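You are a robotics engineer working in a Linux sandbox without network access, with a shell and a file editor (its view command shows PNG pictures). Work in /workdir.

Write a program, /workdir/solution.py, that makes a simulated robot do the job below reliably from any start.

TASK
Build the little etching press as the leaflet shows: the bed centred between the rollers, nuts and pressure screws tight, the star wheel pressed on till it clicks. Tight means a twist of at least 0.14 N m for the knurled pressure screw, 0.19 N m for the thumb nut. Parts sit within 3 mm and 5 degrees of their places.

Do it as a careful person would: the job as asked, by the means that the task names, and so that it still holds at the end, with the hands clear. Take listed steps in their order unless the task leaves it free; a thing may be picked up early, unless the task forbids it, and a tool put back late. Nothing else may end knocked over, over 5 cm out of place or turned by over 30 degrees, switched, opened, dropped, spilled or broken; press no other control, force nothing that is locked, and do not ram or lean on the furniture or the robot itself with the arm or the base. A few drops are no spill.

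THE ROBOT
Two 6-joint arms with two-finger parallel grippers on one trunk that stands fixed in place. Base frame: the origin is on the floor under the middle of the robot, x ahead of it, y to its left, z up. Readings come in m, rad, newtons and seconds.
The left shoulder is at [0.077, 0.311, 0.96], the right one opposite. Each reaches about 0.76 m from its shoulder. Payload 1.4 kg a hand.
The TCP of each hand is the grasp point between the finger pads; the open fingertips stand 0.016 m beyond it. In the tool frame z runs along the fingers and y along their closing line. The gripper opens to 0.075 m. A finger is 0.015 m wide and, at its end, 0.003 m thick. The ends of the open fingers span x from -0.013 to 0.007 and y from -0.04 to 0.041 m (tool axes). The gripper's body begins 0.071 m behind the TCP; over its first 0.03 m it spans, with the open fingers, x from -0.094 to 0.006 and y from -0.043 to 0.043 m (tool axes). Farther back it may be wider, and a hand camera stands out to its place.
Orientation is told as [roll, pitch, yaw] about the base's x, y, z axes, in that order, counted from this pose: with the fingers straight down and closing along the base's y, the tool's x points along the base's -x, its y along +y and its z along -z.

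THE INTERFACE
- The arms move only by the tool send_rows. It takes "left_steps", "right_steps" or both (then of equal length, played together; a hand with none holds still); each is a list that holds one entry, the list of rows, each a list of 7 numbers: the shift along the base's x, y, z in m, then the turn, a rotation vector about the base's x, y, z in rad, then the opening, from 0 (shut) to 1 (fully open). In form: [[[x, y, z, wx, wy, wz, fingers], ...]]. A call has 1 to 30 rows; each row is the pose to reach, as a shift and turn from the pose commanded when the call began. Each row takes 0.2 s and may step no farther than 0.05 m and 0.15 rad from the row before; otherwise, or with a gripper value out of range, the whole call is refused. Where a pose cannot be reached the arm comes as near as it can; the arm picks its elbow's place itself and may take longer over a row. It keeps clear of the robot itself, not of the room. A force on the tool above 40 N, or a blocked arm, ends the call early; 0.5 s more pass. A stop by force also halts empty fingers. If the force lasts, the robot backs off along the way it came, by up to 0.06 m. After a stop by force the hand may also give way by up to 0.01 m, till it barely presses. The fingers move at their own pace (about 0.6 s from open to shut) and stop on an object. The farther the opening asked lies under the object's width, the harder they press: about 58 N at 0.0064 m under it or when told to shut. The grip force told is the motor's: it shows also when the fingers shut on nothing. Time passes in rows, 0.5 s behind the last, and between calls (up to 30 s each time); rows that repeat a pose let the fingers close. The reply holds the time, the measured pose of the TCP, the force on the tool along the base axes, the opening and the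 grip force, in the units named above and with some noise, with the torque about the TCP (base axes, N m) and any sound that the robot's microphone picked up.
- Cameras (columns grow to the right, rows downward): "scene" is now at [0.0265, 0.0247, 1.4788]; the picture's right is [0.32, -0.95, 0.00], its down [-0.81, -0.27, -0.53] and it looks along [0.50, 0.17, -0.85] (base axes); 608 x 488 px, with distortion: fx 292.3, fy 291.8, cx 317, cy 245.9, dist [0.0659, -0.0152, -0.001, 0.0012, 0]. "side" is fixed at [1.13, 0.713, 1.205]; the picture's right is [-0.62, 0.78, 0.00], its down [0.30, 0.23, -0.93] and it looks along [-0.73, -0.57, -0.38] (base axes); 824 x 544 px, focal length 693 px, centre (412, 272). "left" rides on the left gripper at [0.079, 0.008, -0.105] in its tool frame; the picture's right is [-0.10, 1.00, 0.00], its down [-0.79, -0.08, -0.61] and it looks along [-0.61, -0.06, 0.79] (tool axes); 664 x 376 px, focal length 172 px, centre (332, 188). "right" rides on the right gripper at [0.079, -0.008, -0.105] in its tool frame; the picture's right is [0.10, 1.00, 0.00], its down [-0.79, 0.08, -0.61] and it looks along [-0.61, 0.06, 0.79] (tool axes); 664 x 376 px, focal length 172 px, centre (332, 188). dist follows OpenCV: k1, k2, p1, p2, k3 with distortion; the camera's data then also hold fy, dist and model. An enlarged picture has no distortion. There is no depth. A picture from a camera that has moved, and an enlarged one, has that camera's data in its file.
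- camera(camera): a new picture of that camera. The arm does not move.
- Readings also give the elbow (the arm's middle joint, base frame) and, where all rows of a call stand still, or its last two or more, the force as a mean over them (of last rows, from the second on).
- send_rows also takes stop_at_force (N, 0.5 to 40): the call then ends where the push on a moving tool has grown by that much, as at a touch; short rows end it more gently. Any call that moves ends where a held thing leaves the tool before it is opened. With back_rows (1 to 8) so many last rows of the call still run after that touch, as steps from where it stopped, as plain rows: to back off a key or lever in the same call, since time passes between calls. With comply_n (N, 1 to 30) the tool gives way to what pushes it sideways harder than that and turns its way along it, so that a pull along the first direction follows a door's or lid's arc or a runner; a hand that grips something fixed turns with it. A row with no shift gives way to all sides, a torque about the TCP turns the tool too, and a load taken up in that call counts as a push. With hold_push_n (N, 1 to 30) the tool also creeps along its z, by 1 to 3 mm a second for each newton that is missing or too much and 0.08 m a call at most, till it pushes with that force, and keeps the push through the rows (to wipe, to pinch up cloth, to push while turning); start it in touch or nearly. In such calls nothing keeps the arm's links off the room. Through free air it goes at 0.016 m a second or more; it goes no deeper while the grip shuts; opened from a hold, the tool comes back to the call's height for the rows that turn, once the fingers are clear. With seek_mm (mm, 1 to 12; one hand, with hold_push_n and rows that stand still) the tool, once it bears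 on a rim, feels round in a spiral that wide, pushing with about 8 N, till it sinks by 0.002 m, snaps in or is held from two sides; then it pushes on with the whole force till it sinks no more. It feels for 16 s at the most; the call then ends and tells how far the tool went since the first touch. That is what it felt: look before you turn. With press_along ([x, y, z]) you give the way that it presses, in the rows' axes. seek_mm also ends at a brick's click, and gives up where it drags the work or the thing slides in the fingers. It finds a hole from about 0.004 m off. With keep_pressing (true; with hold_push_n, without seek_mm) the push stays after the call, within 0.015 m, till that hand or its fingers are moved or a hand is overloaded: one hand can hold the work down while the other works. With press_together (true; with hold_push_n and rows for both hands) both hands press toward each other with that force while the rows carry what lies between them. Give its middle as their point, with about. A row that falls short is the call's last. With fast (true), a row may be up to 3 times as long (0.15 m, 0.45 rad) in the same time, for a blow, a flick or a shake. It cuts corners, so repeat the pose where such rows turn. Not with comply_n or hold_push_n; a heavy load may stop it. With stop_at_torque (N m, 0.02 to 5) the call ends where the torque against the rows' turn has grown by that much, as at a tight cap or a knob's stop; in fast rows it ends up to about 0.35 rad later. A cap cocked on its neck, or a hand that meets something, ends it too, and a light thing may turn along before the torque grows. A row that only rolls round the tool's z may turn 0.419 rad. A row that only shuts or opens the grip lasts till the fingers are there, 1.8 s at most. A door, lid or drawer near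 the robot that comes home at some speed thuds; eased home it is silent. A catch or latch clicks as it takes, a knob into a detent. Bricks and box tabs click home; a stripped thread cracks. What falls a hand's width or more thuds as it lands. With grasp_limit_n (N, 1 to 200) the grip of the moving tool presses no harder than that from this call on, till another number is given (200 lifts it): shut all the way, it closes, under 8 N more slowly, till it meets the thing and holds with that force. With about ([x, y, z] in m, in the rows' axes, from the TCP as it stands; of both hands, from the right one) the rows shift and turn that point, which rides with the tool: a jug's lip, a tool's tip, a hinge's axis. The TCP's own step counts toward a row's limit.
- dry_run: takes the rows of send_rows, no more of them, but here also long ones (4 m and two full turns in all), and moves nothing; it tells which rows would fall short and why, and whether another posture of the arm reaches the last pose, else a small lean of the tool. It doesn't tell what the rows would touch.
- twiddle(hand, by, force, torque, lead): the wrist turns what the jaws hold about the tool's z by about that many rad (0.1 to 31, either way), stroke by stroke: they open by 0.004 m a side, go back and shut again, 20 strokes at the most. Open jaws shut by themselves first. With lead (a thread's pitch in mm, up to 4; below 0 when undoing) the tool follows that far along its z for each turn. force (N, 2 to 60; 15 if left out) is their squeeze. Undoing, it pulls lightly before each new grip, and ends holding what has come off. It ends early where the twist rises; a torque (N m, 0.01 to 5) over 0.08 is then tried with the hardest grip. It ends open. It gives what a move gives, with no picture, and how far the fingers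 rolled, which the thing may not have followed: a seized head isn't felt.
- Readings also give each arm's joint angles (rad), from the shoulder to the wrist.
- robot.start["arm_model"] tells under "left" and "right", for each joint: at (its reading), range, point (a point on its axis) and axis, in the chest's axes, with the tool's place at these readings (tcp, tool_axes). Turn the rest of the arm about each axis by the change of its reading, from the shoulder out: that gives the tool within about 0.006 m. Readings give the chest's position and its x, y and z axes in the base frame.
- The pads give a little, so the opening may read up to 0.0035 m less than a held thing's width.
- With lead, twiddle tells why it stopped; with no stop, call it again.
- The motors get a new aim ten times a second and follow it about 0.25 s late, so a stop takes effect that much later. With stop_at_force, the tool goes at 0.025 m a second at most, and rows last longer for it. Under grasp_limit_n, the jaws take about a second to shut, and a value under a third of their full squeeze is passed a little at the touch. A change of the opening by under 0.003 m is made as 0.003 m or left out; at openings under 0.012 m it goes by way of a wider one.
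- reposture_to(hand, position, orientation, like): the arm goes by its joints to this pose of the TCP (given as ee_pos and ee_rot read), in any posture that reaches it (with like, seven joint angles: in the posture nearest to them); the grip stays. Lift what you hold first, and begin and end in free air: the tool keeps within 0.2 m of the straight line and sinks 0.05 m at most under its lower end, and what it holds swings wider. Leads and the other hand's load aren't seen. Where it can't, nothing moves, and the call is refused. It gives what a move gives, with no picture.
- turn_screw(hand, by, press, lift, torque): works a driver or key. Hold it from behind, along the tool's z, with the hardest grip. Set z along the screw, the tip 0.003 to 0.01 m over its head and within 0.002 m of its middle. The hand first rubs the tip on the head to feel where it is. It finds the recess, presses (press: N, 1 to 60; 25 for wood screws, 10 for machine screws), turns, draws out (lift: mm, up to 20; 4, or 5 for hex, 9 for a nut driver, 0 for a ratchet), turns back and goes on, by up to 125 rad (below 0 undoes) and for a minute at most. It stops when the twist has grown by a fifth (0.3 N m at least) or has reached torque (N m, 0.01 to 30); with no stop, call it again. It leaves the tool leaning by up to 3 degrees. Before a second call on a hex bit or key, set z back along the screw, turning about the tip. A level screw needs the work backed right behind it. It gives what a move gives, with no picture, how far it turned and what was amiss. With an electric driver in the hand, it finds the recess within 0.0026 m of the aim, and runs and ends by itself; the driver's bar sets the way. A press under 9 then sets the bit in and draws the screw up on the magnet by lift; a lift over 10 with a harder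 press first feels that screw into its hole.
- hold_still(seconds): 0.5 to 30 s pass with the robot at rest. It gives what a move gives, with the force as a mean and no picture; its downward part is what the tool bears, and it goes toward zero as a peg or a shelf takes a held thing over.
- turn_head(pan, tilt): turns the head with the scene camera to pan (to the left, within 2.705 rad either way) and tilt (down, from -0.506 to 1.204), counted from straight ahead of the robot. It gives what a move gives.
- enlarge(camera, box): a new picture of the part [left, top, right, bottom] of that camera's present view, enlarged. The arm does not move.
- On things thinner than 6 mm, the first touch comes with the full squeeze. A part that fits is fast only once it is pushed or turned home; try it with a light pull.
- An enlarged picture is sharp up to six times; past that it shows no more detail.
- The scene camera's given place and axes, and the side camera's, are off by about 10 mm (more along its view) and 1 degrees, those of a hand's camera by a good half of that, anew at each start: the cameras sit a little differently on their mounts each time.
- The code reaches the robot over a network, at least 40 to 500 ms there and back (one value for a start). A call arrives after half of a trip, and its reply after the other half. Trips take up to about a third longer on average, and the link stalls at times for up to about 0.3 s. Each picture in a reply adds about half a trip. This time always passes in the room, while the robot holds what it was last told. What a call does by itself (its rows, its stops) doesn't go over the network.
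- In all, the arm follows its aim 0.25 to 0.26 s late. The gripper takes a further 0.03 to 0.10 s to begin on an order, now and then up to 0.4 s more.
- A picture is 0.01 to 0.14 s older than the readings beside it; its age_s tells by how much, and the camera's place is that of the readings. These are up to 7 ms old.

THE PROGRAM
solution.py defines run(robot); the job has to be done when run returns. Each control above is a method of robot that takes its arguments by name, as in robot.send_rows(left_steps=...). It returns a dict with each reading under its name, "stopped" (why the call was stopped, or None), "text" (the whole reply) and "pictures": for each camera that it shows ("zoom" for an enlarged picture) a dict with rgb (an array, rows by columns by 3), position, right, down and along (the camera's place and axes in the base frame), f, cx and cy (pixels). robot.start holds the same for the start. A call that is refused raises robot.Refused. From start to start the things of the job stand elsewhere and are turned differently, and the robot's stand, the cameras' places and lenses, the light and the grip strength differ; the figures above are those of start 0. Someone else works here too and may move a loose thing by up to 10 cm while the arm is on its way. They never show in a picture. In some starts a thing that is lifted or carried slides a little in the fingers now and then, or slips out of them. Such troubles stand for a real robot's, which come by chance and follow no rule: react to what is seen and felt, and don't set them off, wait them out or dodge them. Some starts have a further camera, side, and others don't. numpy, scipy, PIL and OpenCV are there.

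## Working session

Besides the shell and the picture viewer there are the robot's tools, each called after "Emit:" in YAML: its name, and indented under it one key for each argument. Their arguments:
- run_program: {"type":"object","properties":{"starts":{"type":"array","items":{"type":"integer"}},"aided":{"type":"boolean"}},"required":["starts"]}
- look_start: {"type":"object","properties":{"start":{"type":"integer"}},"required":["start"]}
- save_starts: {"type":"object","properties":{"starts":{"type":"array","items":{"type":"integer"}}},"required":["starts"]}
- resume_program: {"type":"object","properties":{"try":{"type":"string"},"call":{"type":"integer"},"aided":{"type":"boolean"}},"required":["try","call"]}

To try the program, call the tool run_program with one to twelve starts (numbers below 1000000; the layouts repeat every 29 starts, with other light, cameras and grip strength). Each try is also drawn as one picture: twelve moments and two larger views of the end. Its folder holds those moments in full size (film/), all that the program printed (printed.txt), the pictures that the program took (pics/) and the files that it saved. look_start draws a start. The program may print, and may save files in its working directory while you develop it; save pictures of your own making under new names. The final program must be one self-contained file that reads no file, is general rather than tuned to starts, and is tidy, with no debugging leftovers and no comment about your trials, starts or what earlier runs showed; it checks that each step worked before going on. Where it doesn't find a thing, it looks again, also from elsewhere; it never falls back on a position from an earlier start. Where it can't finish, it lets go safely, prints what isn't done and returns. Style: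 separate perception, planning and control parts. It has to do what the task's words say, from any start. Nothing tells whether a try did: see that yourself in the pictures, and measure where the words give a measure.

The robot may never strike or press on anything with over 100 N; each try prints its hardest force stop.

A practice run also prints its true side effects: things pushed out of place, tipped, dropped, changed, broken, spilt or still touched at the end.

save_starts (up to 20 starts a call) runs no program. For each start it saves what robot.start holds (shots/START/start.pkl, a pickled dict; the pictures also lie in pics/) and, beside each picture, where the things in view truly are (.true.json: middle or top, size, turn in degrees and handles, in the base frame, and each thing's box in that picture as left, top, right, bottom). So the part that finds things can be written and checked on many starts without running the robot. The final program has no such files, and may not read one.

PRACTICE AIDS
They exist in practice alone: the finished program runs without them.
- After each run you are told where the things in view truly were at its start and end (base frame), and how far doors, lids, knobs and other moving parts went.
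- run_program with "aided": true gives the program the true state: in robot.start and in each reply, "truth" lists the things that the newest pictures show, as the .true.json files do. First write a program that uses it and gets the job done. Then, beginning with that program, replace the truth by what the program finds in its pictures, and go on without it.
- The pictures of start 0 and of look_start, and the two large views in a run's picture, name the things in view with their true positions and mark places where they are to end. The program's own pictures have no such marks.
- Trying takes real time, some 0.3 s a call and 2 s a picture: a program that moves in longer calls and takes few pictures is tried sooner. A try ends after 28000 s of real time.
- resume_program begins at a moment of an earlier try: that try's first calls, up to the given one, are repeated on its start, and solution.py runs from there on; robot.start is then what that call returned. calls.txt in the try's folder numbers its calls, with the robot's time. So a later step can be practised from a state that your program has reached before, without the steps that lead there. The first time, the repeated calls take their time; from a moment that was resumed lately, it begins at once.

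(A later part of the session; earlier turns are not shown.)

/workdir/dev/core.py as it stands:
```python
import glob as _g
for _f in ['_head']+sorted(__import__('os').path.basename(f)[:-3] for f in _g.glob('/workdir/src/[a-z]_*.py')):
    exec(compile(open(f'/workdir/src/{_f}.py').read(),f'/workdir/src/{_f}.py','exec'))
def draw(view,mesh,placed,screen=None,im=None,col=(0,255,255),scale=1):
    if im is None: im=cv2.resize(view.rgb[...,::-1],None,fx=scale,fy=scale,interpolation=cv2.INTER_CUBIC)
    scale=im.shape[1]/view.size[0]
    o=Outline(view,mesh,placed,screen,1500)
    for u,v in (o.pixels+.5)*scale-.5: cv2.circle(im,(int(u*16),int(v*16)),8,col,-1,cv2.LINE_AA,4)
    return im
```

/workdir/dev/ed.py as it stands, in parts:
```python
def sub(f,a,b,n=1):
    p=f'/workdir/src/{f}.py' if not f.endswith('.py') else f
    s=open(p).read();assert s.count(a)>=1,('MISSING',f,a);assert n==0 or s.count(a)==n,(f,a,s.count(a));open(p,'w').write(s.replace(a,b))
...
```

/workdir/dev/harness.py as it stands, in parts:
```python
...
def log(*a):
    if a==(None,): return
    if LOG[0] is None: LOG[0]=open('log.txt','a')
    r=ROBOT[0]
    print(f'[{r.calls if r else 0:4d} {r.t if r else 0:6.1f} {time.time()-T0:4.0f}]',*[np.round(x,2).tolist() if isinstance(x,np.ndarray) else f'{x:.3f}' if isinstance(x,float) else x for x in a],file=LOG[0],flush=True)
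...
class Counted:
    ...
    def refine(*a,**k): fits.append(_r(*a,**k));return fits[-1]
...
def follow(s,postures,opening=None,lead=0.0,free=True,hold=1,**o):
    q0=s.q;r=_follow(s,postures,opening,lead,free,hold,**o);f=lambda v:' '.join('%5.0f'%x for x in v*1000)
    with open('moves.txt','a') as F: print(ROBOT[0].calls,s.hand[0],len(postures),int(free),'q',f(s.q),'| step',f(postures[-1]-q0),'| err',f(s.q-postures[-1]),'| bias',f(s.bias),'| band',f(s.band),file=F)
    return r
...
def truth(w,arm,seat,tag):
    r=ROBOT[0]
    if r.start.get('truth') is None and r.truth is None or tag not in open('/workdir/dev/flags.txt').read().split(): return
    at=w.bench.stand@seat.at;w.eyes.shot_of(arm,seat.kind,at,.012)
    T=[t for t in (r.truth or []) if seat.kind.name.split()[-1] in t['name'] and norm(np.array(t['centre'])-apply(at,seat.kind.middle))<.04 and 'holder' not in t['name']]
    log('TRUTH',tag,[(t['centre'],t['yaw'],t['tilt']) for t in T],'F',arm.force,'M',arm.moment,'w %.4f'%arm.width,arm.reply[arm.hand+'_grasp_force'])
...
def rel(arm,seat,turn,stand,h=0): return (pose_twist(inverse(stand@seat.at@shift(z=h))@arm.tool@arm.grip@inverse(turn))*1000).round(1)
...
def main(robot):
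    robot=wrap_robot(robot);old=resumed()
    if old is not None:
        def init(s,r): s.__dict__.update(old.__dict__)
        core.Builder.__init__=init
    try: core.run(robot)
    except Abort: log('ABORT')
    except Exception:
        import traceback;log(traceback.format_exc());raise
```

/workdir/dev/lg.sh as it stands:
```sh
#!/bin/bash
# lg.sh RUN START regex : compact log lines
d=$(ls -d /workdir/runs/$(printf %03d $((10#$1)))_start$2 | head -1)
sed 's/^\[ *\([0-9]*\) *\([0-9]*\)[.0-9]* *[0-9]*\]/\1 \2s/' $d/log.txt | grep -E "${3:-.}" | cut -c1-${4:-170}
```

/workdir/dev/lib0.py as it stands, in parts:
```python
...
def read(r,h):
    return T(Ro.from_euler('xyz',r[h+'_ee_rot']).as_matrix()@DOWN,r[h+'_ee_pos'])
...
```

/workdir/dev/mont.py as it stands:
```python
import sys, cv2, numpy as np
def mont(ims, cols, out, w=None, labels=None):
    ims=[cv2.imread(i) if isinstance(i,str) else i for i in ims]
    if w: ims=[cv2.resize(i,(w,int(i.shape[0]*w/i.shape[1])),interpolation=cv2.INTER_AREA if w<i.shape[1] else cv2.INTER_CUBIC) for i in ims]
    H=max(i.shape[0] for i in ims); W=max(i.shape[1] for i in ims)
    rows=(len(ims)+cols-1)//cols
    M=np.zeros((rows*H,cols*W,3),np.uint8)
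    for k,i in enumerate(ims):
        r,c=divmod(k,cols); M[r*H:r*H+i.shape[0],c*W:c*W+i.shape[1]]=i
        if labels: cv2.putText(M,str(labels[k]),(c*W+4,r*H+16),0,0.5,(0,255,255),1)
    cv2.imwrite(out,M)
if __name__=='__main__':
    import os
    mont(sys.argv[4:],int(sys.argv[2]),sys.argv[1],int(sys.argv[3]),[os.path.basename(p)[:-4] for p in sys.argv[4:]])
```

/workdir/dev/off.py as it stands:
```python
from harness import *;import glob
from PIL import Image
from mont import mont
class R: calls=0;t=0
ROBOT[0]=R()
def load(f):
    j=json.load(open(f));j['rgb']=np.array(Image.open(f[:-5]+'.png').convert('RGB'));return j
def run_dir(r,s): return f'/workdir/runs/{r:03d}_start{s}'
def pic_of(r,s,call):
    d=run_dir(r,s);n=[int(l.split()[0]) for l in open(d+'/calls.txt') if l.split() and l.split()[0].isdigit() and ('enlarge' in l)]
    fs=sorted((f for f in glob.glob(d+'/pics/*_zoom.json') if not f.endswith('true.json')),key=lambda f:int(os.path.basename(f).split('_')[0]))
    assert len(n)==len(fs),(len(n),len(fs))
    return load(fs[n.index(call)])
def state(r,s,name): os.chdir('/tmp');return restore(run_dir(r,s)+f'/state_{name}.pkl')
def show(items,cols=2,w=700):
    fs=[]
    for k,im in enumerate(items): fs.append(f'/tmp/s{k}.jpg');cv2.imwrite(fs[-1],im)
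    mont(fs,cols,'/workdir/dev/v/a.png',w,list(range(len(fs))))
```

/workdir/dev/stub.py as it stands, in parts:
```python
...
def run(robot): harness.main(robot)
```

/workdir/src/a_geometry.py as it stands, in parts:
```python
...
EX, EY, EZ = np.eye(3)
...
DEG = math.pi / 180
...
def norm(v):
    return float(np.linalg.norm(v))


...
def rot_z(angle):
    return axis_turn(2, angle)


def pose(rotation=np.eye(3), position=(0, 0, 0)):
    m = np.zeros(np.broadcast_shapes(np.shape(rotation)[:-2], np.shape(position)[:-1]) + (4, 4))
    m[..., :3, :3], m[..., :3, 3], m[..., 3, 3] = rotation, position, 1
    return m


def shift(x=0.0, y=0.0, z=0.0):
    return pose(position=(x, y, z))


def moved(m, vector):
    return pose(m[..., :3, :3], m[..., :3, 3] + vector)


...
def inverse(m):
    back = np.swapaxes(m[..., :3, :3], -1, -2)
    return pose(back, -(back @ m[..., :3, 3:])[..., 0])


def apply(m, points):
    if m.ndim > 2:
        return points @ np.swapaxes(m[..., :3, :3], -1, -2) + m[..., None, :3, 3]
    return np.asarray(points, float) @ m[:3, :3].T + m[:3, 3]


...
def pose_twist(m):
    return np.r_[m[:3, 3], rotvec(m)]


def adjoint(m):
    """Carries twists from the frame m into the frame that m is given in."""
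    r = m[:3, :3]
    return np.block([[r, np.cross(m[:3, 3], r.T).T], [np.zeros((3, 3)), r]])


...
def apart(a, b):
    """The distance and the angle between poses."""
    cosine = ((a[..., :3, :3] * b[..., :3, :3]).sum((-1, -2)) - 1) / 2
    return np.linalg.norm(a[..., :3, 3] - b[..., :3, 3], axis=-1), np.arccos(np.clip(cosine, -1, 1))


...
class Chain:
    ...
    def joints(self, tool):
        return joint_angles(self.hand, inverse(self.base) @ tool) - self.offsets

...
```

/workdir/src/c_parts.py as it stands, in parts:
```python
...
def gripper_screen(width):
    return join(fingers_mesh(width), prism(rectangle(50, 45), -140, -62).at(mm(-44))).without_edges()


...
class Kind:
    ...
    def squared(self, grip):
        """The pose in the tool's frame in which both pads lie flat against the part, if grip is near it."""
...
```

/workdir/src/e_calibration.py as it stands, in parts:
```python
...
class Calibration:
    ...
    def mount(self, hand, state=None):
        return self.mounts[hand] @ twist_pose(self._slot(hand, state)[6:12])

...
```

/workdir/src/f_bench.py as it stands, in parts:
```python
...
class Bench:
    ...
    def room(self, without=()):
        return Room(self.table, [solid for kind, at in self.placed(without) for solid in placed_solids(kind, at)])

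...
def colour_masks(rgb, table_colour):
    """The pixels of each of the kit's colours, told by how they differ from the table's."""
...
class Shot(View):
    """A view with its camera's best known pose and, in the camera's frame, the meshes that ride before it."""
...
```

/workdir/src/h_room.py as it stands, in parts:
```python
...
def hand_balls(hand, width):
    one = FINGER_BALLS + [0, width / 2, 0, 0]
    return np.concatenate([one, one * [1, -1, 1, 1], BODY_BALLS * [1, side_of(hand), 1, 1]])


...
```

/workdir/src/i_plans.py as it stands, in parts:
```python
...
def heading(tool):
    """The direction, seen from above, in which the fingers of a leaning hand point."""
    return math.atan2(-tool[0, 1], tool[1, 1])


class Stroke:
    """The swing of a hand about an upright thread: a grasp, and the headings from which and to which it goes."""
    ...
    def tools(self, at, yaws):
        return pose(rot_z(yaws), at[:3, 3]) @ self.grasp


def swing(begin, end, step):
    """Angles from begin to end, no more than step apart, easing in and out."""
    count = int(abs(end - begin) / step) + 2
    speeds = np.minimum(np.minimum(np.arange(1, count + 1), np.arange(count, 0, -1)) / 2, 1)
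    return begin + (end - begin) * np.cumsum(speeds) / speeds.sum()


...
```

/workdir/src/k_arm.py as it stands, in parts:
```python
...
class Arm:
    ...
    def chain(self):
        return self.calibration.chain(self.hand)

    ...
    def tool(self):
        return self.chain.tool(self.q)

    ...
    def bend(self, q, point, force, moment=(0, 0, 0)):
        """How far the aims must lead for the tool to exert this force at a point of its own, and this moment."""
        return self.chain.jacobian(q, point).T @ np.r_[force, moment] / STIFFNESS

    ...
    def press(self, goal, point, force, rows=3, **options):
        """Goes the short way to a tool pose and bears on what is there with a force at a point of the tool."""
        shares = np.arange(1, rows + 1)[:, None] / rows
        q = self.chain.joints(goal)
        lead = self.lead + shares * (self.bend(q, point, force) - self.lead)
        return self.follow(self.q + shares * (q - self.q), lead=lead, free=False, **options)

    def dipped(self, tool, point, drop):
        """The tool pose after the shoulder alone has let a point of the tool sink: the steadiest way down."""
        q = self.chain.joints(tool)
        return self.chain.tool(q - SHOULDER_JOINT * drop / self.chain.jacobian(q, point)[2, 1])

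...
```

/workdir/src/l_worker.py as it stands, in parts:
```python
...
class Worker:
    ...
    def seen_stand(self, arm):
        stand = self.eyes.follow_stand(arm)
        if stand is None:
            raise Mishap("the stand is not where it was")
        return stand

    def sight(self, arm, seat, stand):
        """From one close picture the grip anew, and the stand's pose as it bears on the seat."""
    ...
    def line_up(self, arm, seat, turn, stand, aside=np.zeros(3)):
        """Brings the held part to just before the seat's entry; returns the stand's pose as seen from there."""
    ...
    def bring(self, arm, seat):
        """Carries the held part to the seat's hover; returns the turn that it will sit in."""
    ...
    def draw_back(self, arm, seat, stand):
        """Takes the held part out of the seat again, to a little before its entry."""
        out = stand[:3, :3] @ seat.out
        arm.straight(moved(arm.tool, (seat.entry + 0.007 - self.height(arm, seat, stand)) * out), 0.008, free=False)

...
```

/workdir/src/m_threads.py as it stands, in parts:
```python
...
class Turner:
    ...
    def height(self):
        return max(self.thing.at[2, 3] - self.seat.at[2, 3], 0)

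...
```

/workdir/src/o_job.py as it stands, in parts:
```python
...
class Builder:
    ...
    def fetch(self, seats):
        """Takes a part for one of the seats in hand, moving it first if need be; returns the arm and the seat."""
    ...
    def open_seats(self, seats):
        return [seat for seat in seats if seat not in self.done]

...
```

```bash
cd /workdir/dev; cat > t1.py <<'E'
from off import *
import copy
ims=[]
for s,st,calls in ((17,'mishap416',(334,337,341,350)),(13,None,None)):
    if st is None:
        st=sorted(glob.glob(run_dir(35,s)+'/state_mishap*'))[1].split('state_')[1][:-4]
        calls=[int(l[1:5]) for l in open(run_dir(35,s)+'/log.txt') if 'close' in l and 'left bridge' in l][2:6]
    b=state(35,s,st);w=b.worker;arm=w.arms['left'];cal=w.calibration;mount=cal.mount('left')
    g0=min(inverse(BRIDGE.alike[:,None]@BRIDGE.grasps).reshape(-1,4,4),key=lambda g:apart(g,arm.grip)[0]+.02*apart(g,arm.grip)[1])
    print(s,'grip vs nominal',(pose_twist(inverse(g0)@arm.grip)*1000).round(1))
    for c in calls:
        shot=Shot(pic_of(35,s,c),'left',cal,[gripper_screen(arm.width).at(inverse(mount))])
        m=colour_masks(shot.rgb,w.eyes.table_colours['left'])
        only=copy.copy(shot);only._tones={};only.rgb=np.uint8(np.dstack([m['red'],m['brass'],m['red']])*200)
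        for name,g in (('bad',arm.grip),('nom',g0)):
            grip=BRIDGE.squared(g);carry=adjoint(inverse(grip)@shift(*PINCH));spread=carry@GRIP_PLAY@carry.T
            placed=inverse(mount)@grip;pr=(placed,np.linalg.inv(spread))
            f=refine(shot,BRIDGE.mesh,placed,shot.near[0],(8,6,4,3,2,1.5,1.5),pr)
            f1=refine(only,BRIDGE.mesh,placed,shot.near[0],(24,16,12,8,6,4,3,2),pr)
            f2=refine(shot,BRIDGE.mesh,f1.placed,shot.near[0],(3,2,1.5,1.5),pr)
            t=lambda f:'%.2f %s'%(f.score,(pose_twist(inverse(g0)@mount@f.placed)*1000).round(1).tolist())
            print(c,name,t(f),'|',t(f1),'|',t(f2))
        if c in calls[:2]: ims+=[draw(only,BRIDGE.mesh,f1.placed,shot.near[0]),draw(shot,BRIDGE.mesh,f2.placed,shot.near[0])]
show(ims,4,400)
E
python t1.py | sed 's/, /,/g'
```

```text
17 grip vs nominal [   8.1   -0.5   -8.4  -11.6 -196.   -15.5]
334 bad 0.45 [4.3,-0.1,-8.2,8.1,-175.1,5.4] | 0.42 [2.5,0.2,-7.4,-7.0,-152.8,-0.4] | 0.66 [2.8,-0.4,-7.5,-19.9,-151.0,5.8]
334 nom 0.56 [1.3,0.2,0.0,-5.6,-11.3,-3.1] | 0.51 [0.9,0.2,-0.3,-13.0,-18.8,-1.1] | 0.60 [1.5,-0.0,-0.4,-15.9,-20.5,-1.6]
337 bad 0.63 [3.7,-0.4,-9.2,-17.8,-187.2,3.3] | 0.68 [1.9,-0.2,-8.3,-15.4,-162.1,5.3] | 0.60 [2.7,-0.2,-8.4,-10.9,-168.0,5.2]
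337 nom 0.62 [1.2,0.1,-0.8,-4.1,-27.5,-1.2] | 0.62 [0.5,0.1,-0.5,-9.9,-17.2,1.0] | 0.61 [1.1,0.1,-0.8,-3.9,-26.9,-1.3]
341 bad 0.65 [6.1,-0.6,-9.0,-20.8,-194.8,-2.6] | 0.62 [1.9,-0.1,-7.8,-14.5,-152.2,3.1] | 0.62 [3.2,-0.5,-7.3,-22.3,-151.6,5.5]
341 nom 0.60 [1.3,0.1,-0.8,-7.3,-27.3,-1.7] | 0.59 [0.6,0.1,-0.5,-6.5,-16.7,1.7] | 0.61 [1.1,0.2,-0.8,-5.4,-27.0,-1.8]
350 bad 0.62 [4.1,-0.3,-8.8,-17.0,-186.8,2.1] | 0.70 [1.1,-0.1,-4.8,-11.1,-100.8,4.8] | 0.64 [2.6,-0.4,-4.6,-20.1,-106.0,2.3]
350 nom 0.61 [1.5,-0.0,-0.8,-11.9,-32.1,-0.9] | 0.61 [0.5,0.0,-0.5,-7.2,-21.2,3.0] | 0.61 [1.4,0.1,-0.8,-12.1,-32.0,-2.3]
13 grip vs nominal [   5.9   -0.8   -4.5   -5.4 -110.4    9.4]
301 bad 0.66 [10.2,-0.8,-3.9,-8.2,-111.2,-5.3] | 0.38 [3.8,-0.5,-4.3,9.5,-105.4,12.3] | 0.74 [5.2,-0.4,-4.2,-8.6,-108.8,2.6]
301 nom 0.58 [4.4,-0.1,0.7,-5.6,-8.9,-3.3] | 0.50 [1.3,-0.4,-1.1,-5.1,-34.9,7.8] | 0.52 [3.2,-0.7,-0.7,-8.4,-30.2,5.1]
304 bad 0.71 [7.4,-1.0,-4.0,-4.2,-105.5,14.1] | 0.55 [7.1,0.1,-4.1,2.9,-108.6,-4.2] | 0.71 [7.4,-0.9,-4.0,-3.1,-105.4,12.4]
304 nom 0.58 [5.3,-0.3,-0.7,3.5,-37.3,1.2] | 0.52 [4.0,-0.1,-0.3,3.5,-35.1,-0.1] | 0.59 [5.9,-0.4,-0.6,6.9,-39.9,4.6]
311 bad 0.67 [5.5,-1.2,-4.1,-4.7,-98.9,17.9] | 0.52 [6.8,-1.0,-4.1,-2.5,-109.3,16.2] | 0.67 [5.8,-1.2,-4.1,-4.3,-99.8,17.6]
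311 nom 0.63 [4.9,-0.7,-0.7,-1.4,-35.2,9.6] | 0.59 [2.5,-0.1,-0.2,5.4,-33.1,-0.4] | 0.62 [5.2,-0.7,-0.7,4.7,-36.5,9.1]
313 bad 0.64 [5.8,-0.4,-4.1,1.8,-100.7,3.8] | 0.68 [4.5,-1.3,-4.3,2.2,-108.9,23.0] | 0.64 [7.7,-1.1,-4.0,-0.6,-106.9,16.6]
313 nom 0.60 [4.3,0.1,0.7,-1.9,-8.0,-5.5] | 0.54 [2.7,0.0,0.1,5.5,-26.3,-2.8] | 0.51 [4.9,0.0,0.8,-3.6,-15.4,-5.7]
```

View /workdir/dev/v/a.png

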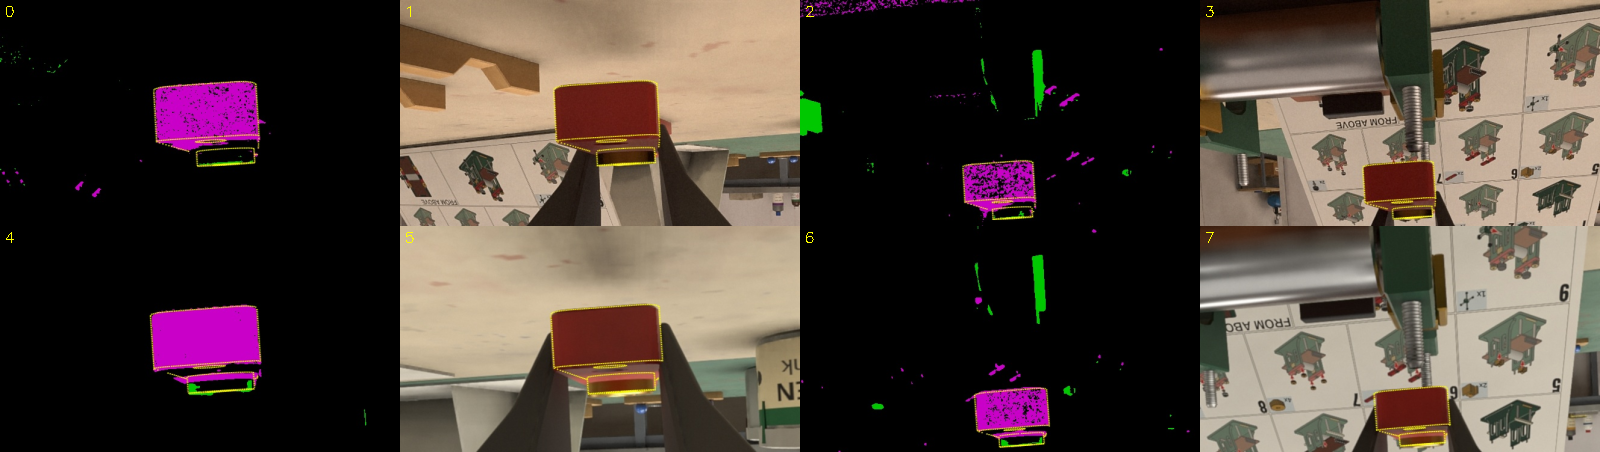

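```bash
cd /workdir/dev; for s in 0 8; do echo == $s; ./lg.sh 35 $s "TRANSFER th|dip [0-9]|down|seen|first turn|MISHAP|TRUTH|MOVED|DONE th|stroke|height" 130 | sed 's/, /,/g; s/ F \[.*//' | awk '/TRANSFER th/{p=1} p' | head -52; done
```

```text
== 0
446 659s TRANSFER thumb nut left 1.137  None tilt 25.000
465 689s dip 0 [-0.3,0.7,7.8,11.8,26.1,-32.1] [-1.8,0.4,1.7]
466 691s dip 1.500 [-0.7,-0.3,7.5,13.5,24.1,-34.2] [-1.0,0.2,1.5]
467 693s dip 3 [-0.1,1.1,7.3,13.6,26.0,-31.3] [-2.4,0.3,4.6]
468 693s seen [-0.4,0.4,7.7,6.4,27.3,-34.4]
469 696s first turn 91.389 [0.9,0.5,7.9,10.9,19.1,-820.7] [-1.9,-0.4,2.2]
473 700s TRUTH released []
473 700s stroke left 44.134 -90.866 55.000
478 706s MISHAP the thumb nut is not on its thread
487 715s TRANSFER thumb nut left 1.074  None tilt 35.000
514 761s dip 0 [-0.6,-0.5,6.7,-11.9,49.7,41.9] [-2.8,0.2,3.0]
515 761s seen [-1.1,-0.3,6.8,-1.5,31.8,42.2]
516 764s first turn 95.661 [-1.5,-0.1,6.6,-0.5,34.3,-748.4] [-3.9,-0.1,4.0]
520 768s TRUTH released [([0.463,0.196,0.915],-100.0,0)]
520 768s stroke left 44.126 -90.874 55.000
525 774s height [0.7,-0.5,5.6]
596 944s height [1.2,-0.8,0.0]
596 944s DONE thumb nut [44.0,59.0]
596 944s TRANSFER thumb nut right 1.012  None tilt 45.000
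617 980s dip 0 [0.8,-1.2,5.4,-16.9,21.9,23.5] [-0.6,-1.6,0.0]
618 980s seen [-0.3,-0.2,5.8,-10.4,6.9,25.9]
619 983s first turn 28.577 [-2.6,0.2,4.5,-6.7,19.1,-479.2] [-3.1,-3.0,3.0]
623 987s TRUTH released [([0.473,0.08,0.915],-80.0,0)]
623 987s stroke right 100.600 -19.400 60.000
628 994s height [1.3,1.2,5.6]
636 1017s MOVED press stand [424.0,132.0,825.0,94.0]
636 1017s MOVED press bed [424.0,131.0,841.0,-86.0]
640 1029s MOVED press stand [424.0,128.0,825.0,92.0]
640 1029s MOVED press bed [424.0,128.0,841.0,-88.0]
646 1036s height [1.4,1.8,4.0]
651 1049s MOVED press bed [424.0,126.0,841.0,-89.0]
653 1055s MOVED press stand [424.0,126.0,825.0,90.0]
655 1061s MOVED press bed [425.0,124.0,841.0,-90.0]
657 1068s MOVED press stand [424.0,124.0,825.0,90.0]
663 1087s MOVED press stand [424.0,122.0,825.0,88.0]
663 1087s MOVED press bed [425.0,121.0,841.0,-92.0]
669 1094s height [0.6,1.5,1.9]
673 1104s MOVED press stand [425.0,120.0,825.0,87.0]
675 1111s MOVED press bed [425.0,118.0,841.0,-94.0]
677 1117s MOVED press stand [425.0,118.0,825.0,86.0]
703 1165s height [-0.3,-0.5,0.4]
703 1165s DONE thumb nut [44.0,-59.0]
703 1165s TRANSFER thumb nut right 1.102  None tilt 30.000
721 1195s dip 0 [0.1,-0.2,6.4,-3.8,37.6,0.0] [0.1,-1.0,0.4]
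722 1195s seen [-0.9,0.1,7.6,-12.2,12.7,3.5]
723 1199s first turn 37.523 [-2.7,1.9,6.7,-9.2,24.3,-653.9] [-0.6,-1.4,1.1]
727 1202s TRUTH released []
727 1202s stroke left 67.596 -142.404 10.000
732 1214s MISHAP the thumb nut is not on its thread
781 1368s TRANSFER thumb nut left 0.773  None tilt 50.000
784 1379s MISHAP the thumb nut is not where it was
835 1524s TRANSFER thumb nut left 0.779  None tilt 50.000
== 8
351 521s TRANSFER thumb nut right 1.043  None tilt 40.000
382 569s dip 0 [-0.2,-0.8,5.1,-20.4,6.2,62.8] [-0.7,-1.4,-0.7]
383 569s seen [-0.7,-0.5,5.8,-8.3,17.2,64.5]
384 572s first turn 38.332 [-2.0,1.5,5.5,2.4,34.7,-609.7] [-3.9,-1.2,1.8]
388 575s TRUTH released [([0.541,-0.092,0.915],-129.0,0)]
388 575s stroke right 86.839 -43.161 60.000
393 582s height [0.2,0.1,5.7]
452 731s height [1.6,1.0,-0.1]
452 731s DONE thumb nut [44.0,-59.0]
452 731s TRANSFER thumb nut right 0.944  None tilt 50.000
474 764s dip 0 [0.6,-0.1,5.3,-17.0,17.7,33.5] [-0.7,-1.1,-0.6]
475 764s seen [0.3,0.4,5.5,-12.2,6.0,34.9]
476 766s first turn 31.883 [-1.2,1.8,5.1,-13.0,16.5,-520.6] [-4.1,-4.2,1.7]
480 770s TRUTH released [([0.546,0.026,0.915],96.0,0)]
480 770s stroke left 25.502 -84.498 60.000
485 782s height [0.3,-0.2,5.7]
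535 912s MOVED press stand [499.0,-29.0,825.0,-91.0]
535 912s MOVED press bed [500.0,-30.0,841.0,-91.0]
545 931s MOVED press stand [498.0,-27.0,825.0,-89.0]
545 931s MOVED press bed [499.0,-27.0,841.0,-89.0]
558 948s height [1.9,-1.3,-0.2]
558 948s DONE thumb nut [44.0,59.0]
558 948s TRANSFER thumb nut right 1.137  None tilt 25.000
579 986s dip 0 [-0.4,0.3,7.0,-10.4,-2.0,-25.3] [-1.2,0.1,0.1]
580 987s dip 1.500 [-0.5,0.3,6.7,-12.3,-1.9,-24.1] [-1.0,-0.3,2.7]
581 987s seen [0.5,0.6,7.4,-9.3,-4.2,-23.1]
582 990s first turn 51.743 [-0.7,0.9,5.3,-9.2,6.7,-810.0] [-2.3,-2.6,1.1]
586 994s TRUTH released [([0.455,-0.086,0.915],-99.0,0)]
586 994s stroke right 101.739 -48.261 55.000
591 1002s height [-0.2,0.2,6.3]
651 1154s height [0.1,0.3,0.4]
651 1154s DONE thumb nut [-44.0,-59.0]
651 1154s TRANSFER thumb nut right 1.043  None tilt 40.000
679 1195s dip 0 [-0.4,0.3,9.0,8.0,8.5,-3.6] [-0.3,-0.9,0.5]
680 1196s dip 1.500 [-1.3,0.3,6.1,6.4,15.3,-2.1] [-1.0,-1.0,1.7]
681 1196s seen [-1.3,0.3,7.4,4.6,15.9,-1.6]
682 1199s first turn 26.564 [-1.7,2.3,7.9,12.9,30.1,-464.3] [-1.6,-1.3,2.8]
686 1203s TRUTH released []
686 1203s stroke left 35.893 -104.107 55.000
691 1214s MISHAP the thumb nut is not on its thread
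744 1386s MISHAP no thumb nut is in sight
797 1565s MISHAP no thumb nut is in sight
```

```bash
cd /workdir/dev; ./lg.sh 35 0 "forth|back|MOVED press stand|close|height" 140 | sed 's/, /,/g' | awk '$1>=628 && $1<=664'; echo; ./lg.sh 35 8 "forth|back|MOVED press stand|height" 140 | sed 's/, /,/g' | awk '$1>=528 && $1<=546'
```

```text
628 994s close 205 right thumb nut 0.72 n276 f880 [0.7,0.6,-0.8,-0.4,-12.0,0.0]
628 994s close 206 right  0.69 n860 f880 [-0.5,0.2,0.4,5.1,-0.7,0.5]
628 994s height [1.3,1.2,5.6]
630 998s close 207 right thumb nut 0.76 n222 f972 [-0.2,-0.8,-0.7,10.1,-9.4,0.0]
631 1001s   back [0.8,-2.4,-0.4]
632 1004s   forth 120.000 [-5.4,-1.0,0.0] F [-3.6,-5.5,0.3] M 0.010 w 0.0245 32.200 h 5.6
633 1007s   back [-0.1,-0.2,-0.8]
634 1010s   forth 120.000 [-4.2,-1.6,-0.9] F [-2.7,-4.3,0.2] M 0.030 w 0.0240 33.500 h 5.3
635 1013s   back [-1.7,-2.1,0.7]
636 1017s MOVED press stand [424.0,132.0,825.0,94.0]
636 1017s   forth 120.000 [-3.5,-3.2,-0.2] F [-4.7,-5.5,-0.3] M 0.040 w 0.0240 32.500 h 4.9
637 1020s   back [-0.1,1.0,0.1]
638 1023s   forth 120.000 [-1.0,-6.2,-0.9] F [-1.0,-3.8,-0.2] M 0.020 w 0.0240 32.400 h 4.6
639 1026s   back [-0.8,-0.7,-0.8]
640 1029s MOVED press stand [424.0,128.0,825.0,92.0]
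640 1029s   forth 120.000 [-1.3,-9.7,-3.4] F [-1.9,-5.0,0.9] M 0.010 w 0.0240 30.800 h 4.3
646 1036s close 210 right thumb nut 0.75 n278 f830 [0.3,0.3,0.3,2.2,-13.1,-0.0]
646 1036s close 211 right  0.63 n729 f830 [-0.7,-0.7,0.5,4.0,-0.8,-4.0]
646 1036s height [1.4,1.8,4.0]
648 1041s close 212 right thumb nut 0.83 n215 f939 [0.5,0.0,1.7,9.6,-15.3,-0.0]
649 1043s   back [-0.0,-0.4,-2.9]
651 1049s   forth 120.000 [-2.3,-2.2,-2.5] F [-2.2,-3.6,-0.6] M 0.050 w 0.0240 33.500 h 4.0
652 1052s   back [-0.5,-0.2,-1.2]
653 1055s MOVED press stand [424.0,126.0,825.0,90.0]
653 1055s   forth 120.000 [-2.8,-4.1,-2.8] F [-2.7,-5.1,1.3] M 0.040 w 0.0240 32.600 h 3.6
654 1058s   back [0.1,0.2,-2.3]
655 1061s   forth 120.000 [-1.8,-5.7,-3.2] F [-0.8,-3.9,0.2] M 0.030 w 0.0240 30.700 h 3.3
656 1064s   back [-1.4,-1.3,0.6]
657 1068s MOVED press stand [424.0,124.0,825.0,90.0]
657 1068s   forth 120.000 [-1.5,-6.4,-1.2] F [-2.7,-5.6,0.4] M 0.050 w 0.0240 32.700 h 3.0
658 1071s   back [0.9,-0.2,-2.0]
659 1074s   forth 120.000 [-2.0,-7.4,-3.3] F [-2.1,-5.8,0.0] M 0.010 w 0.0240 34.200 h 2.6
660 1077s   back [1.0,-0.6,1.1]
661 1080s   forth 120.000 [-0.6,-8.6,0.1] F [-1.4,-4.3,0.5] M 0.040 w 0.0240 32.500 h 2.3
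662 1084s   back [0.1,0.1,1.8]
663 1087s MOVED press stand [424.0,122.0,825.0,88.0]
663 1087s   forth 120.000 [0.1,-10.7,0.2] F [-2.8,-5.1,1.2] M 0.030 w 0.0240 33.200 h 2.0

528 899s   forth 27.500 [2.5,0.3,2.2] F [3.0,-2.4,-0.2] M 0.030 w 0.0242 31.000 h 0.2
529 901s   forth 27.500 [2.3,-1.3,2.3] F [3.7,-2.3,-0.1] M 0.060 w 0.0242 30.800 h 0.1
530 902s   forth 27.500 [1.6,-2.8,1.1] F [-2.1,0.0,0.2] M 0.060 w 0.0242 30.600 h 0.0
531 904s   forth 27.500 [-0.4,-3.4,1.4] F [-4.5,-0.6,0.9] M 0.060 w 0.0239 29.700 h 0.0
532 907s   back [2.0,1.3,0.0]
533 909s   forth 27.500 [4.6,-0.0,1.7] F [5.3,-1.5,0.5] M 0.040 w 0.0239 30.800 h 0.0
534 910s   forth 27.500 [4.2,-2.5,1.8] F [5.3,-2.7,-0.1] M -0.010 w 0.0239 31.100 h 0.0
535 912s MOVED press stand [499.0,-29.0,825.0,-91.0]
535 912s   forth 27.500 [1.8,-2.6,0.4] F [-1.4,-0.7,0.5] M 0.040 w 0.0239 30.800 h 0.0
536 913s   forth 27.500 [-1.9,-3.6,0.8] F [-4.6,-0.1,-0.7] M 0.020 w 0.0239 30.200 h 0.0
537 916s   back [-0.2,-0.4,1.0]
538 918s   forth 27.500 [2.5,0.9,-1.9] F [4.0,-2.2,0.1] M 0.010 w 0.0239 30.600 h 0.0
539 920s   forth 27.500 [2.6,-0.3,-2.0] F [4.1,-3.0,-0.3] M 0.070 w 0.0239 30.400 h 0.0
540 921s   forth 27.500 [0.1,-0.7,-3.4] F [-2.5,0.8,0.6] M 0.030 w 0.0239 30.200 h 0.0
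541 923s   forth 27.500 [-2.8,-1.3,-3.1] F [-3.8,0.0,-0.3] M 0.010 w 0.0239 30.900 h 0.0
542 926s   back [0.0,-1.3,1.9]
543 928s   forth 27.500 [2.2,2.7,-1.8] F [5.3,-2.2,0.2] M 0.020 w 0.0239 30.200 h 0.0
544 929s   forth 27.500 [2.3,0.8,-1.8] F [4.4,-2.5,0.3] M -0.010 w 0.0239 30.200 h 0.0
545 931s MOVED press stand [498.0,-27.0,825.0,-89.0]
545 931s   forth 27.500 [-0.3,0.2,-3.1] F [-1.2,0.0,0.4] M 0.040 w 0.0239 29.600 h 0.0
546 932s   forth 27.500 [-4.0,-0.8,-2.7] F [-4.1,1.3,0.3] M 0.050 w 0.0239 29.500 h 0.0
```

```bash
cd /workdir/dev; cat > t2.py <<'E'
from off import *
b=state(35,1,'mishap136');w=b.worker;arm=w.arms['left']
S=w.bench.stand
print('grip',(inverse(arm.grip)[:3,3]*1000).round(1), 'pinch in part',(apply(inverse(arm.grip),PINCH)*1000).round(1))
for l in open(run_dir(35,1)+'/moves.txt'):
    t=l.split()
    if t[0] in('135','156'):
        q=np.array(t[5:11],float)/1000;T=arm.chain.tool(q);B=hand_balls('left',arm.width)
        g=w.bench.room().gap(apply(T,B[:,:3])[:,None],B[:,3:])
        print(t[0],'tool axes in stand',(inverse(S)@T)[:3,[0,2,3]].T.round(3).tolist())
        for k in np.argsort(g)[:5]: print((B[k]*1000).round(),'%.1f'%(g[k]*1000),(apply(inverse(S)@T,B[k,:3])*1000).round())
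E
python t2.py; grep -n "def swing" -A8 ../src/*.py; ./lg.sh 35 1 "lower 0.0[01]|press " | tail -4; ls ../runs/035_start1/film
```

```text
grip [ 4.8 16.3  8. ] pinch in part [ 1.2 15.4  2. ]
135 tool axes in stand [[0.181, 0.962, -0.203], [0.681, -0.272, -0.68], [-0.008, 0.015, 0.1]]
[-82.  31. -52.  10.] 0.6 [-36. -49. 174.]
[-90.  23. -70.   5.] 10.9 [-55. -52. 182.]
[-90.  15. -70.   5.] 11.5 [-61. -52. 177.]
[  1.   0. -70.   5.] 11.9 [-55.  35. 147.]
[  1.   8. -70.   5.] 12.0 [-50.  35. 153.]
156 tool axes in stand [[0.177, 0.965, -0.195], [0.681, -0.264, -0.683], [-0.006, 0.016, 0.1]]
[-82.  31. -52.  10.] 1.5 [-34. -49. 174.]
[-90.  23. -70.   5.] 9.4 [-53. -53. 182.]
[-90.  15. -70.   5.] 9.6 [-59. -53. 176.]
[ -6.   0. -77.  11.] 12.0 [-60.  30. 154.]
[  1.   0. -70.   5.] 12.1 [-54.  35. 148.]
../src/i_plans.py:232:def swing(begin, end, step):
../src/i_plans.py-233-    """Angles from begin to end, no more than step apart, easing in and out."""
../src/i_plans.py-234-    count = int(abs(end - begin) / step) + 2
../src/i_plans.py-235-    speeds = np.minimum(np.minimum(np.arange(1, count + 1), np.arange(count, 0, -1)) / 2, 1)
../src/i_plans.py-236-    return begin + (end - begin) * np.cumsum(speeds) / speeds.sum()
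../src/i_plans.py-237-
../src/i_plans.py-238-
../src/i_plans.py-239-def brace(bench, chain):
../src/i_plans.py-240-    """The tool pose in which the shut fingers best bear against the stand's side, across from the wheel."""
--
../src/m_threads.py:105:    def swing_back(self, yaw):
../src/m_threads.py-106-        """Opens the fingers and swings the hand back to a heading."""
../src/m_threads.py-107-        arm = self.arm
../src/m_threads.py-108-        now = self.middle + wrap(heading(arm.tool) - self.middle)
../src/m_threads.py-109-        back = arm.chain.joints(self.stroke.tools(self.at, swing(now, yaw, QUICK_STEP)))
../src/m_threads.py-110-        arm.follow([arm.q, arm.q, *back], self.opening, fast=True)
../src/m_threads.py-111-        log('  back', ((apply(arm.tool, PINCH) - apply(self.stroke.tools(self.at, yaw), PINCH)) * 1000).round(1))
../src/m_threads.py-112-        arm.settle(self.stroke.tools(self.at, yaw), PINCH, slackness((3, 3, 2.5), (4, 4, 15)), 2)
../src/m_threads.py-113-
1 3s MOVED press stand [525.0, 59.0, 825.0, -91.0]
135 166s lower 0.009 [-1.8, -1.8, 20.4, -16.6, 0.4, 6.4] [-0.5, 1.5, 0.0]
156 198s lower 0.011 [-0.2, -1.2, 20.9, -11.8, 0.8, 8.6] [-3.8, 1.3, 6.5]
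00_0s.png
01_14s.png
02_45s.png
03_64s.png
04_86s.png
05_105s.png
06_131s.png
07_155s.png
08_188s.png
09_225s.png
10_278s.png
11_326s.png
```

```bash
cd /workdir; sed -n 83,138p src/h_room.py; sed -n 80,231p src/i_plans.py
```

```text
        """From 0 (impossible) to 1: how freely the hand gets to each tool pose by the shift way, backwards."""
        flat, balls = tools.reshape(-1, 4, 4), hand_balls(chain.hand, width)
        ends = [chain.joints(moved(flat, way * share)) for share in (0, 1)]
        result = np.clip(np.min([np.minimum(chain.margin(q) / 0.25, (q[:, 2] - JOINT_LOW[2]) / STEADY_ELBOW)
                                 for q in ends], 0), 0, 1) ** 0.5
        for share in np.linspace(0, 1, int(norm(way) / 0.008) + 2):
            left = np.flatnonzero(result > 0)
            if len(left):
                beside, under = self.clearance(chain, chain.joints(moved(flat[left], way * share)), balls)
                result[left] = np.minimum(result[left], np.clip(beside / ample, 0, 1) * (under > -0.001))
        return result.reshape(tools.shape[:-2])

    def route(self, chain, start, goal, balls):
        """Postures from start to goal, over the things on the table."""
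        best = None
        for height in self.table + np.array([0, 0.08, 0.14, 0.2, 0.24, 0.28, 0.32]):
            path = densified(chain, [start, raised(chain, start, height), raised(chain, goal, height), goal], 0.008)
            gap = np.minimum(*self.clearance(chain, path, balls))
            run = np.arange(len(path)) * 0.008
            wanted = np.minimum(0.022, np.minimum(gap[0] + 0.25 * run, gap[-1] + 0.25 * run[::-1])) - 0.002
            spare = (gap - wanted).min()
            if best is None or spare > best[0] + 0.001:
                best = spare, path
            if spare >= 0:
                break
        return best[1]


def raised(chain, q, height):
    """The posture with the tool lifted to a height, drawn in and leaning outward as far as that takes."""
    tool = chain.tool(q)
    if tool[2, 3] >= height:
        return q
    outward = rot_z(chain.bearing(tool[:3, 3]))
    lean, back = (a.ravel() for a in np.meshgrid(np.arange(5) * 0.12, np.arange(25) * 0.01))
    places = np.r_[tool[:2, 3], height] - back[:, None] * outward[:, 0]
    postures = chain.joints(pose(outward @ rot_y(-lean) @ outward.T @ tool[:3, :3], places))
    return postures[np.argmin(back + 0.15 * lean + 10 * np.maximum(0.08 - chain.margin(postures), 0))]


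def path_lengths(chain, path):
    """The length run up to each posture; a turn of the tool by 3 rad counts as 1 m."""
    tools = chain.tool(path)
    distance, angle = apart(tools[:-1], tools[1:])
    return np.r_[0, np.cumsum(np.maximum(distance, angle / 3) + 1e-9)]


def resampled(path, run, marks):
    return np.stack([np.interp(marks, run, joint) for joint in np.transpose(path)], -1)


def densified(chain, postures, step):
    """Evenly spaced postures on the straight lines, in joint space, through those given."""
    fine = resampled(postures, np.arange(len(postures)), np.linspace(0, len(postures) - 1, 20 * len(postures) - 19))
    run = path_lengths(chain, fine)
    return resampled(fine, run, np.linspace(0, run[-1], int(run[-1] / step) + 2))


def alike_grasps(kind, grasps):
    """Tool poses in the part's frame: a row for each way to hold it, a column for each turn that is alike."""
    return kind.alike[None] @ grasps[:, None]


def resting_ease(room, chain, at, grasps, opening):
    """How easily a hand takes a part from a pose on the table, or leaves it there, by each of the grasps."""
    return room.ease(chain, moved(at, max(room.table - at[2, 3], 0) * EZ) @ grasps, opening, PICK_HOVER * EZ)


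def seating_ease(bench, chain, seat, grasps):
    out = bench.stand[:3, :3] @ seat.out
    return bench.room().ease(chain, moved(bench.stand @ seat.at, out * seat.fall) @ grasps,
                             seat.kind.width + RELEASE_SPARE, out * (seat.hover - seat.fall))


def merits(grasps):
    """Of two ways to hold a part, that near its middle and with the more upright fingers is the better."""
    off = np.linalg.norm(apply(grasps, PINCH[None])[:, 0, :2], axis=1)
    return 1 - 6 * (off - off.min()) - 0.3 * np.abs(np.arccos(-grasps[:, 2, 2]) - 15 * DEG)


def jointly(*eases):
    least = np.min(eases, 0)
    return (least > FEASIBLE) * (least + 0.2 * np.mean(eases, 0))


def middling(eases):
    """The index of the best of a ring of values; of equal ones, that with the best neighbours."""
    around = sum(np.roll(eases, k) / (1 + abs(k)) for k in range(-4, 5))
    return int((eases + 0.02 * around).argmax())


class Transfer:
    """One hand takes a thing by a grasp, and brings it to a seat or else to a spot on the table."""

    def __init__(self, worth, hand, thing, grasp, seat=None, spot=None, makeshift=False):
        self.worth, self.hand, self.thing, self.grasp = worth, hand, thing, grasp
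        self.seat, self.spot, self.makeshift = seat, spot, makeshift
        self.opening = MAKESHIFT_GRASPS[thing.kind][1] if makeshift else thing.kind.width + PICK_SPARE


def best_of(transfers):
    return max((t for t in transfers if t.worth > 0), key=lambda t: t.worth, default=None)


def direct_transfer(bench, chains, seats):
    """The easiest way to fill one of the seats without putting the part down between, or None."""
    kind, options = seats[0].kind, []
    grasps = alike_grasps(kind, kind.grasps)
    for hand, chain in chains.items():
        puts = [seating_ease(bench, chain, seat, grasps).max(1) for seat in seats]
        for thing in bench.loose(kind) if np.max(puts) > FEASIBLE else ():
            take = resting_ease(bench.room(), chain, thing.at, grasps, kind.width + PICK_SPARE)
            for seat, put in zip(seats, puts):
                worth = jointly(take.max(1), put) * merits(kind.grasps)
                k = worth.argmax()
                options.append(Transfer(worth[k], hand, thing, grasps[k, middling(take[k])], seat))
    return best_of(options)


def free_spots(bench, thing, count=24):
    """Poses, well spread over the ground that the kit covers, in which the thing would lie clear of the rest."""
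    kind, room = thing.kind, bench.room([thing])
    grid = np.array([(x, y, bench.table) for x in np.arange(0.2, 0.66, 0.02) for y in np.arange(-0.4, 0.6, 0.02)])
    grid = grid[bench.covers(grid) & (room.gap(grid[:, None], min(kind.radius, 0.035)) > 0.025)]
    chosen = [int(np.linalg.norm(grid - [0.36, bench.stand[1, 3], bench.table], axis=1).argmin())] if len(grid) else []
    while 0 < len(chosen) < min(count, len(grid)):
        chosen.append(int(np.linalg.norm(grid[:, None] - grid[chosen], axis=2).min(1).argmax()))
    balls, height = solid_balls(kind.solids), -kind.bounds[:, 2].min()
    yaws = np.arange(0, max(YAW_GUESSES[kind]) + 1, 30) * DEG
    spots = [flat_pose(x, y, z + height, yaw) for x, y, z in grid[chosen] for yaw in yaws]
    return [spot for spot in spots if room.gap(apply(spot, balls[:, :3]), balls[:, 3]) > 0.015]


def aside_spot(bench, chain, thing, grasp, width):
    """The spot at which a hand most easily leaves what it holds; for want of a better, where that came from."""
    spots, room = [thing.at] + (free_spots(bench, thing) if thing.kind is not SCREW else []), bench.room()
    eases = [resting_ease(room, chain, spot, thing.kind.alike @ grasp, width + RELEASE_SPARE).max() for spot in spots]
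    return spots[int(np.argmax(eases))]


def best_few(worths, count=10):
    order = np.argsort(-worths)
    good = order[worths[order] > 0]
    return good[::max(1, len(good) // count)] if len(good) > 3 * count else good[:count]


def staging_transfer(bench, chains, seats):
    """A way to move a part to where some hand can take it for one of the seats, or None."""
    kind, options = seats[0].kind, []
    proper, finals = alike_grasps(kind, kind.grasps), {}
    for hand, chain in chains.items():
        put = np.max([seating_ease(bench, chain, seat, proper).max(1) for seat in seats], 0)
        rows = best_few(jointly(put) * merits(kind.grasps))
        if len(rows):
            finals[hand] = proper[rows], put[rows], merits(kind.grasps)[rows]
    ways = [(False, kind.grasps, kind.width + PICK_SPARE)]
    if kind in MAKESHIFT_GRASPS:
        ways.append((True, *MAKESHIFT_GRASPS[kind]))
    for (makeshift, singles, opening), thing, hand in itertools.product(ways, bench.loose(kind), HANDS):
        if makeshift and best_of(options) and best_of(options).worth > 0.5:
            break
        room, grasps = bench.room([thing]), alike_grasps(kind, singles)
        take = resting_ease(room, chains[hand], thing.at, grasps, opening)
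        rows = best_few(jointly(take.max(1)) * merits(singles))
        for spot in free_spots(bench, thing) if len(rows) else ():
            later = max((jointly(resting_ease(room, chains[h], spot, g, kind.width + PICK_SPARE).max(1), put) * merit).max()
                        for h, (g, put, merit) in finals.items()) if finals else 0
            if later > 0:
                leave = resting_ease(room, chains[hand], spot, grasps[rows], opening).max(1)
                worth = jointly(take[rows].max(1), leave) * merits(singles)[rows] * later
                worth *= (1 - 0.3 * norm(spot[:3, 3] - thing.at[:3, 3])) * (0.6 if makeshift else 1)
                k = rows[worth.argmax()]
                options.append(Transfer(worth.max(), hand, thing, grasps[k, middling(take[k])], None, spot, makeshift))
    return best_of(options)


def relay_transfer(bench, chains, seats):
    """For the left screw, which only the left hand can reach: the right hand stands it in the right bridge."""
    return direct_transfer(bench, chains, [RIGHT_SCREW]) if seats == [LEFT_SCREW] else None


def heading(tool):
    """The direction, seen from above, in which the fingers of a leaning hand point."""
    return math.atan2(-tool[0, 1], tool[1, 1])


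class Stroke:
    """The swing of a hand about an upright thread: a grasp, and the headings from which and to which it goes."""
    STEP = 5 * DEG

    def __init__(self, bench, chain, thing, at, drop, grasps):
        self.hand, self.worth = chain.hand, 0.0
        yaws = chain.bearing(at[:3, 3]) + np.arange(-22, 23) * self.STEP
        tools = pose(rot_z(yaws), at[:3, 3] - drop * EZ)[None] @ grasps[:, None]
        eases = bench.room([thing]).ease(chain, tools, thing.kind.width + TURN_SPARE, drop * EZ, 0.0025)
        hovers = chain.margin(chain.joints(moved(tools, (drop + TURN_HOVER) * EZ))) > 0.1
        for grasp, ease, hover in zip(grasps, eases, hovers):
            for least in (0.8, 0.65, 0.5, 0.35, 0.2):
                edges = np.flatnonzero(np.diff(np.r_[0, ease > least, 0]))
                for first, after in edges.reshape(-1, 2):
                    worth = (after - 1 - first) * self.STEP * least * hover[(first + after - 1) // 2]
                    if worth > self.worth:
                        self.worth, self.grasp, self.begin, self.end = worth, grasp, yaws[after - 1], yaws[first]

    def tools(self, at, yaws):
        return pose(rot_z(yaws), at[:3, 3]) @ self.grasp
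```

```bash
cd /workdir/dev; python - <<'E'
from ed import *
sub('../dev/harness.py',"    try: core.run(robot)\n","    try:\n        if 'exp' in open('/workdir/dev/flags.txt').read().split():\n            import exp;return exp.main(old)\n        core.run(robot)\n") if False else None
s=open('harness.py').read().replace("    try: core.run(robot)\n","    try:\n        if 'exp' in open('/workdir/dev/flags.txt').read().split():\n            import exp;return exp.main(old)\n        core.run(robot)\n");open('harness.py','w').write(s)
E
cat ed.py; cat > exp.py <<'E'
from harness import *
def main(b):
    w=b.worker;seats=b.open_seats(LEAFLET[5]);arm,seat=b.fetch(seats)
    turn=w.bring(arm,seat);stand=w.seen_stand(arm)
    R=lambda t:log('X',t,rel(arm,seat,turn,stand)[:5],arm.force)
    for aside,way in (((0,0.003,0),EY),((0.003,0,0),-EX),((-0.003,0,0),EX),((0,0,0),EY)):
        stand=w.line_up(arm,seat,turn,stand,np.array(aside));point=arm.grip[:3,3];R('above')
        goal=arm.dipped(arm.tool,point,w.height(arm,seat,stand)-seat.entry+0.002)
        arm.press(goal,point,np.zeros(3));R('dip')
        base=arm.tool
        for f in (0,1,2,3):
            arm.press(moved(base,0.0015*(way*(f>0)-EZ)),point,f*way-3*EZ);R('lean %d'%f)
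            if norm(rel(arm,seat,turn,stand)[:2])>6: break
        stand=w.sight(arm,seat,stand);R('seen');truth(w,arm,seat,'released')
        if not any(aside):
            for way in (-EY,EX,-EX):
                arm.press(moved(base,0.0015*(way-EZ)),point,3*way-3*EZ);R('lean')
            arm.press(moved(arm.tool,0.0015*EZ),point,2*EZ);R('pull')
        w.draw_back(arm,seat,stand)
    stand=w.line_up(arm,seat,turn,stand);point=arm.grip[:3,3]
    arm.press(arm.dipped(arm.tool,point,w.height(arm,seat,stand)-seat.entry+0.003),point,np.zeros(3));R('dip');base=arm.tool
    for way in (EX,-EX): arm.press(moved(base,0.0015*(way-EZ)),point,2*way-3*EZ);R('lean')
    at,yaw=pose(position=(arm.tool@arm.grip)[:3,3]),heading(arm.tool)
    stroke=Stroke(w.bench,arm.chain,arm.held,at,0,(inverse(pose(rot_z(yaw),at[:3,3]))@arm.tool)[None])
    log('X stroke',stroke.begin/DEG,yaw/DEG,stroke.end/DEG)
    P=arm.chain.joints(stroke.tools(at,swing(yaw,max(stroke.end,yaw-FIRST_TURN),SLOW_STEP)))
    arm.follow(P,lead=np.array([arm.bend(q,point,-3*EZ) for q in P]),free=False);R('turned')
    arm.press(moved(arm.tool,0.0015*EZ),point,2*EZ);R('pull')
    arm.press(moved(arm.tool,0.0015*EZ),point,4*EZ);R('pull4');truth(w,arm,seat,'released')
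E
echo "released exp" > flags.txt; ./lg.sh 35 0 SNAPSHOT | tr '\n' ';'; echo /workdir/runs/035_start0/state_8.pkl > resume.txt; grep -n "^EX\|^EZ\|EX, " ../src/a_geometry.py | head -2
```

```text
def sub(f,a,b,n=1):
    p=f'/workdir/src/{f}.py' if not f.endswith('.py') else f
    s=open(p).read();assert s.count(a)>=1,('MISSING',f,a);assert n==0 or s.count(a)==n,(f,a,s.count(a));open(p,'w').write(s.replace(a,b))
def block(f,start,end,b):
    """replace from the text start up to (not including) the text end"""
    p=f'/workdir/src/{f}.py' if not f.endswith('.py') else f
    s=open(p).read();assert s.count(start)==1,(f,start,s.count(start));i=s.index(start);j=len(s) if end is None else s.index(end,i+1)
    open(p,'w').write(s[:i]+b+s[j:])
66 72s SNAPSHOT 0 call 66;101 140s SNAPSHOT 1 call 101;129 182s SNAPSHOT 2 call 129;159 234s SNAPSHOT 3 call 159;161 241s SNAPSHOT mishap161 call 161;240 355s SNAPSHOT 4 call 240;333 492s SNAPSHOT 5 call 333;371 550s SNAPSHOT 6 call 371;446 659s SNAPSHOT 7 call 446;478 706s SNAPSHOT mishap478 call 478;596 944s SNAPSHOT 8 call 596;703 1165s SNAPSHOT 9 call 703;732 1214s SNAPSHOT mishap732 call 732;784 1379s SNAPSHOT mishap784 call 784;838 1535s SNAPSHOT mishap838 call 838;5:EX, EY, EZ = np.eye(3)
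206:        axes = np.array([link[:3, :3] @ axis for link, axis in zip(links, (-s * EZ, EY, EY, EY, s * EX, s * EZ))])
```

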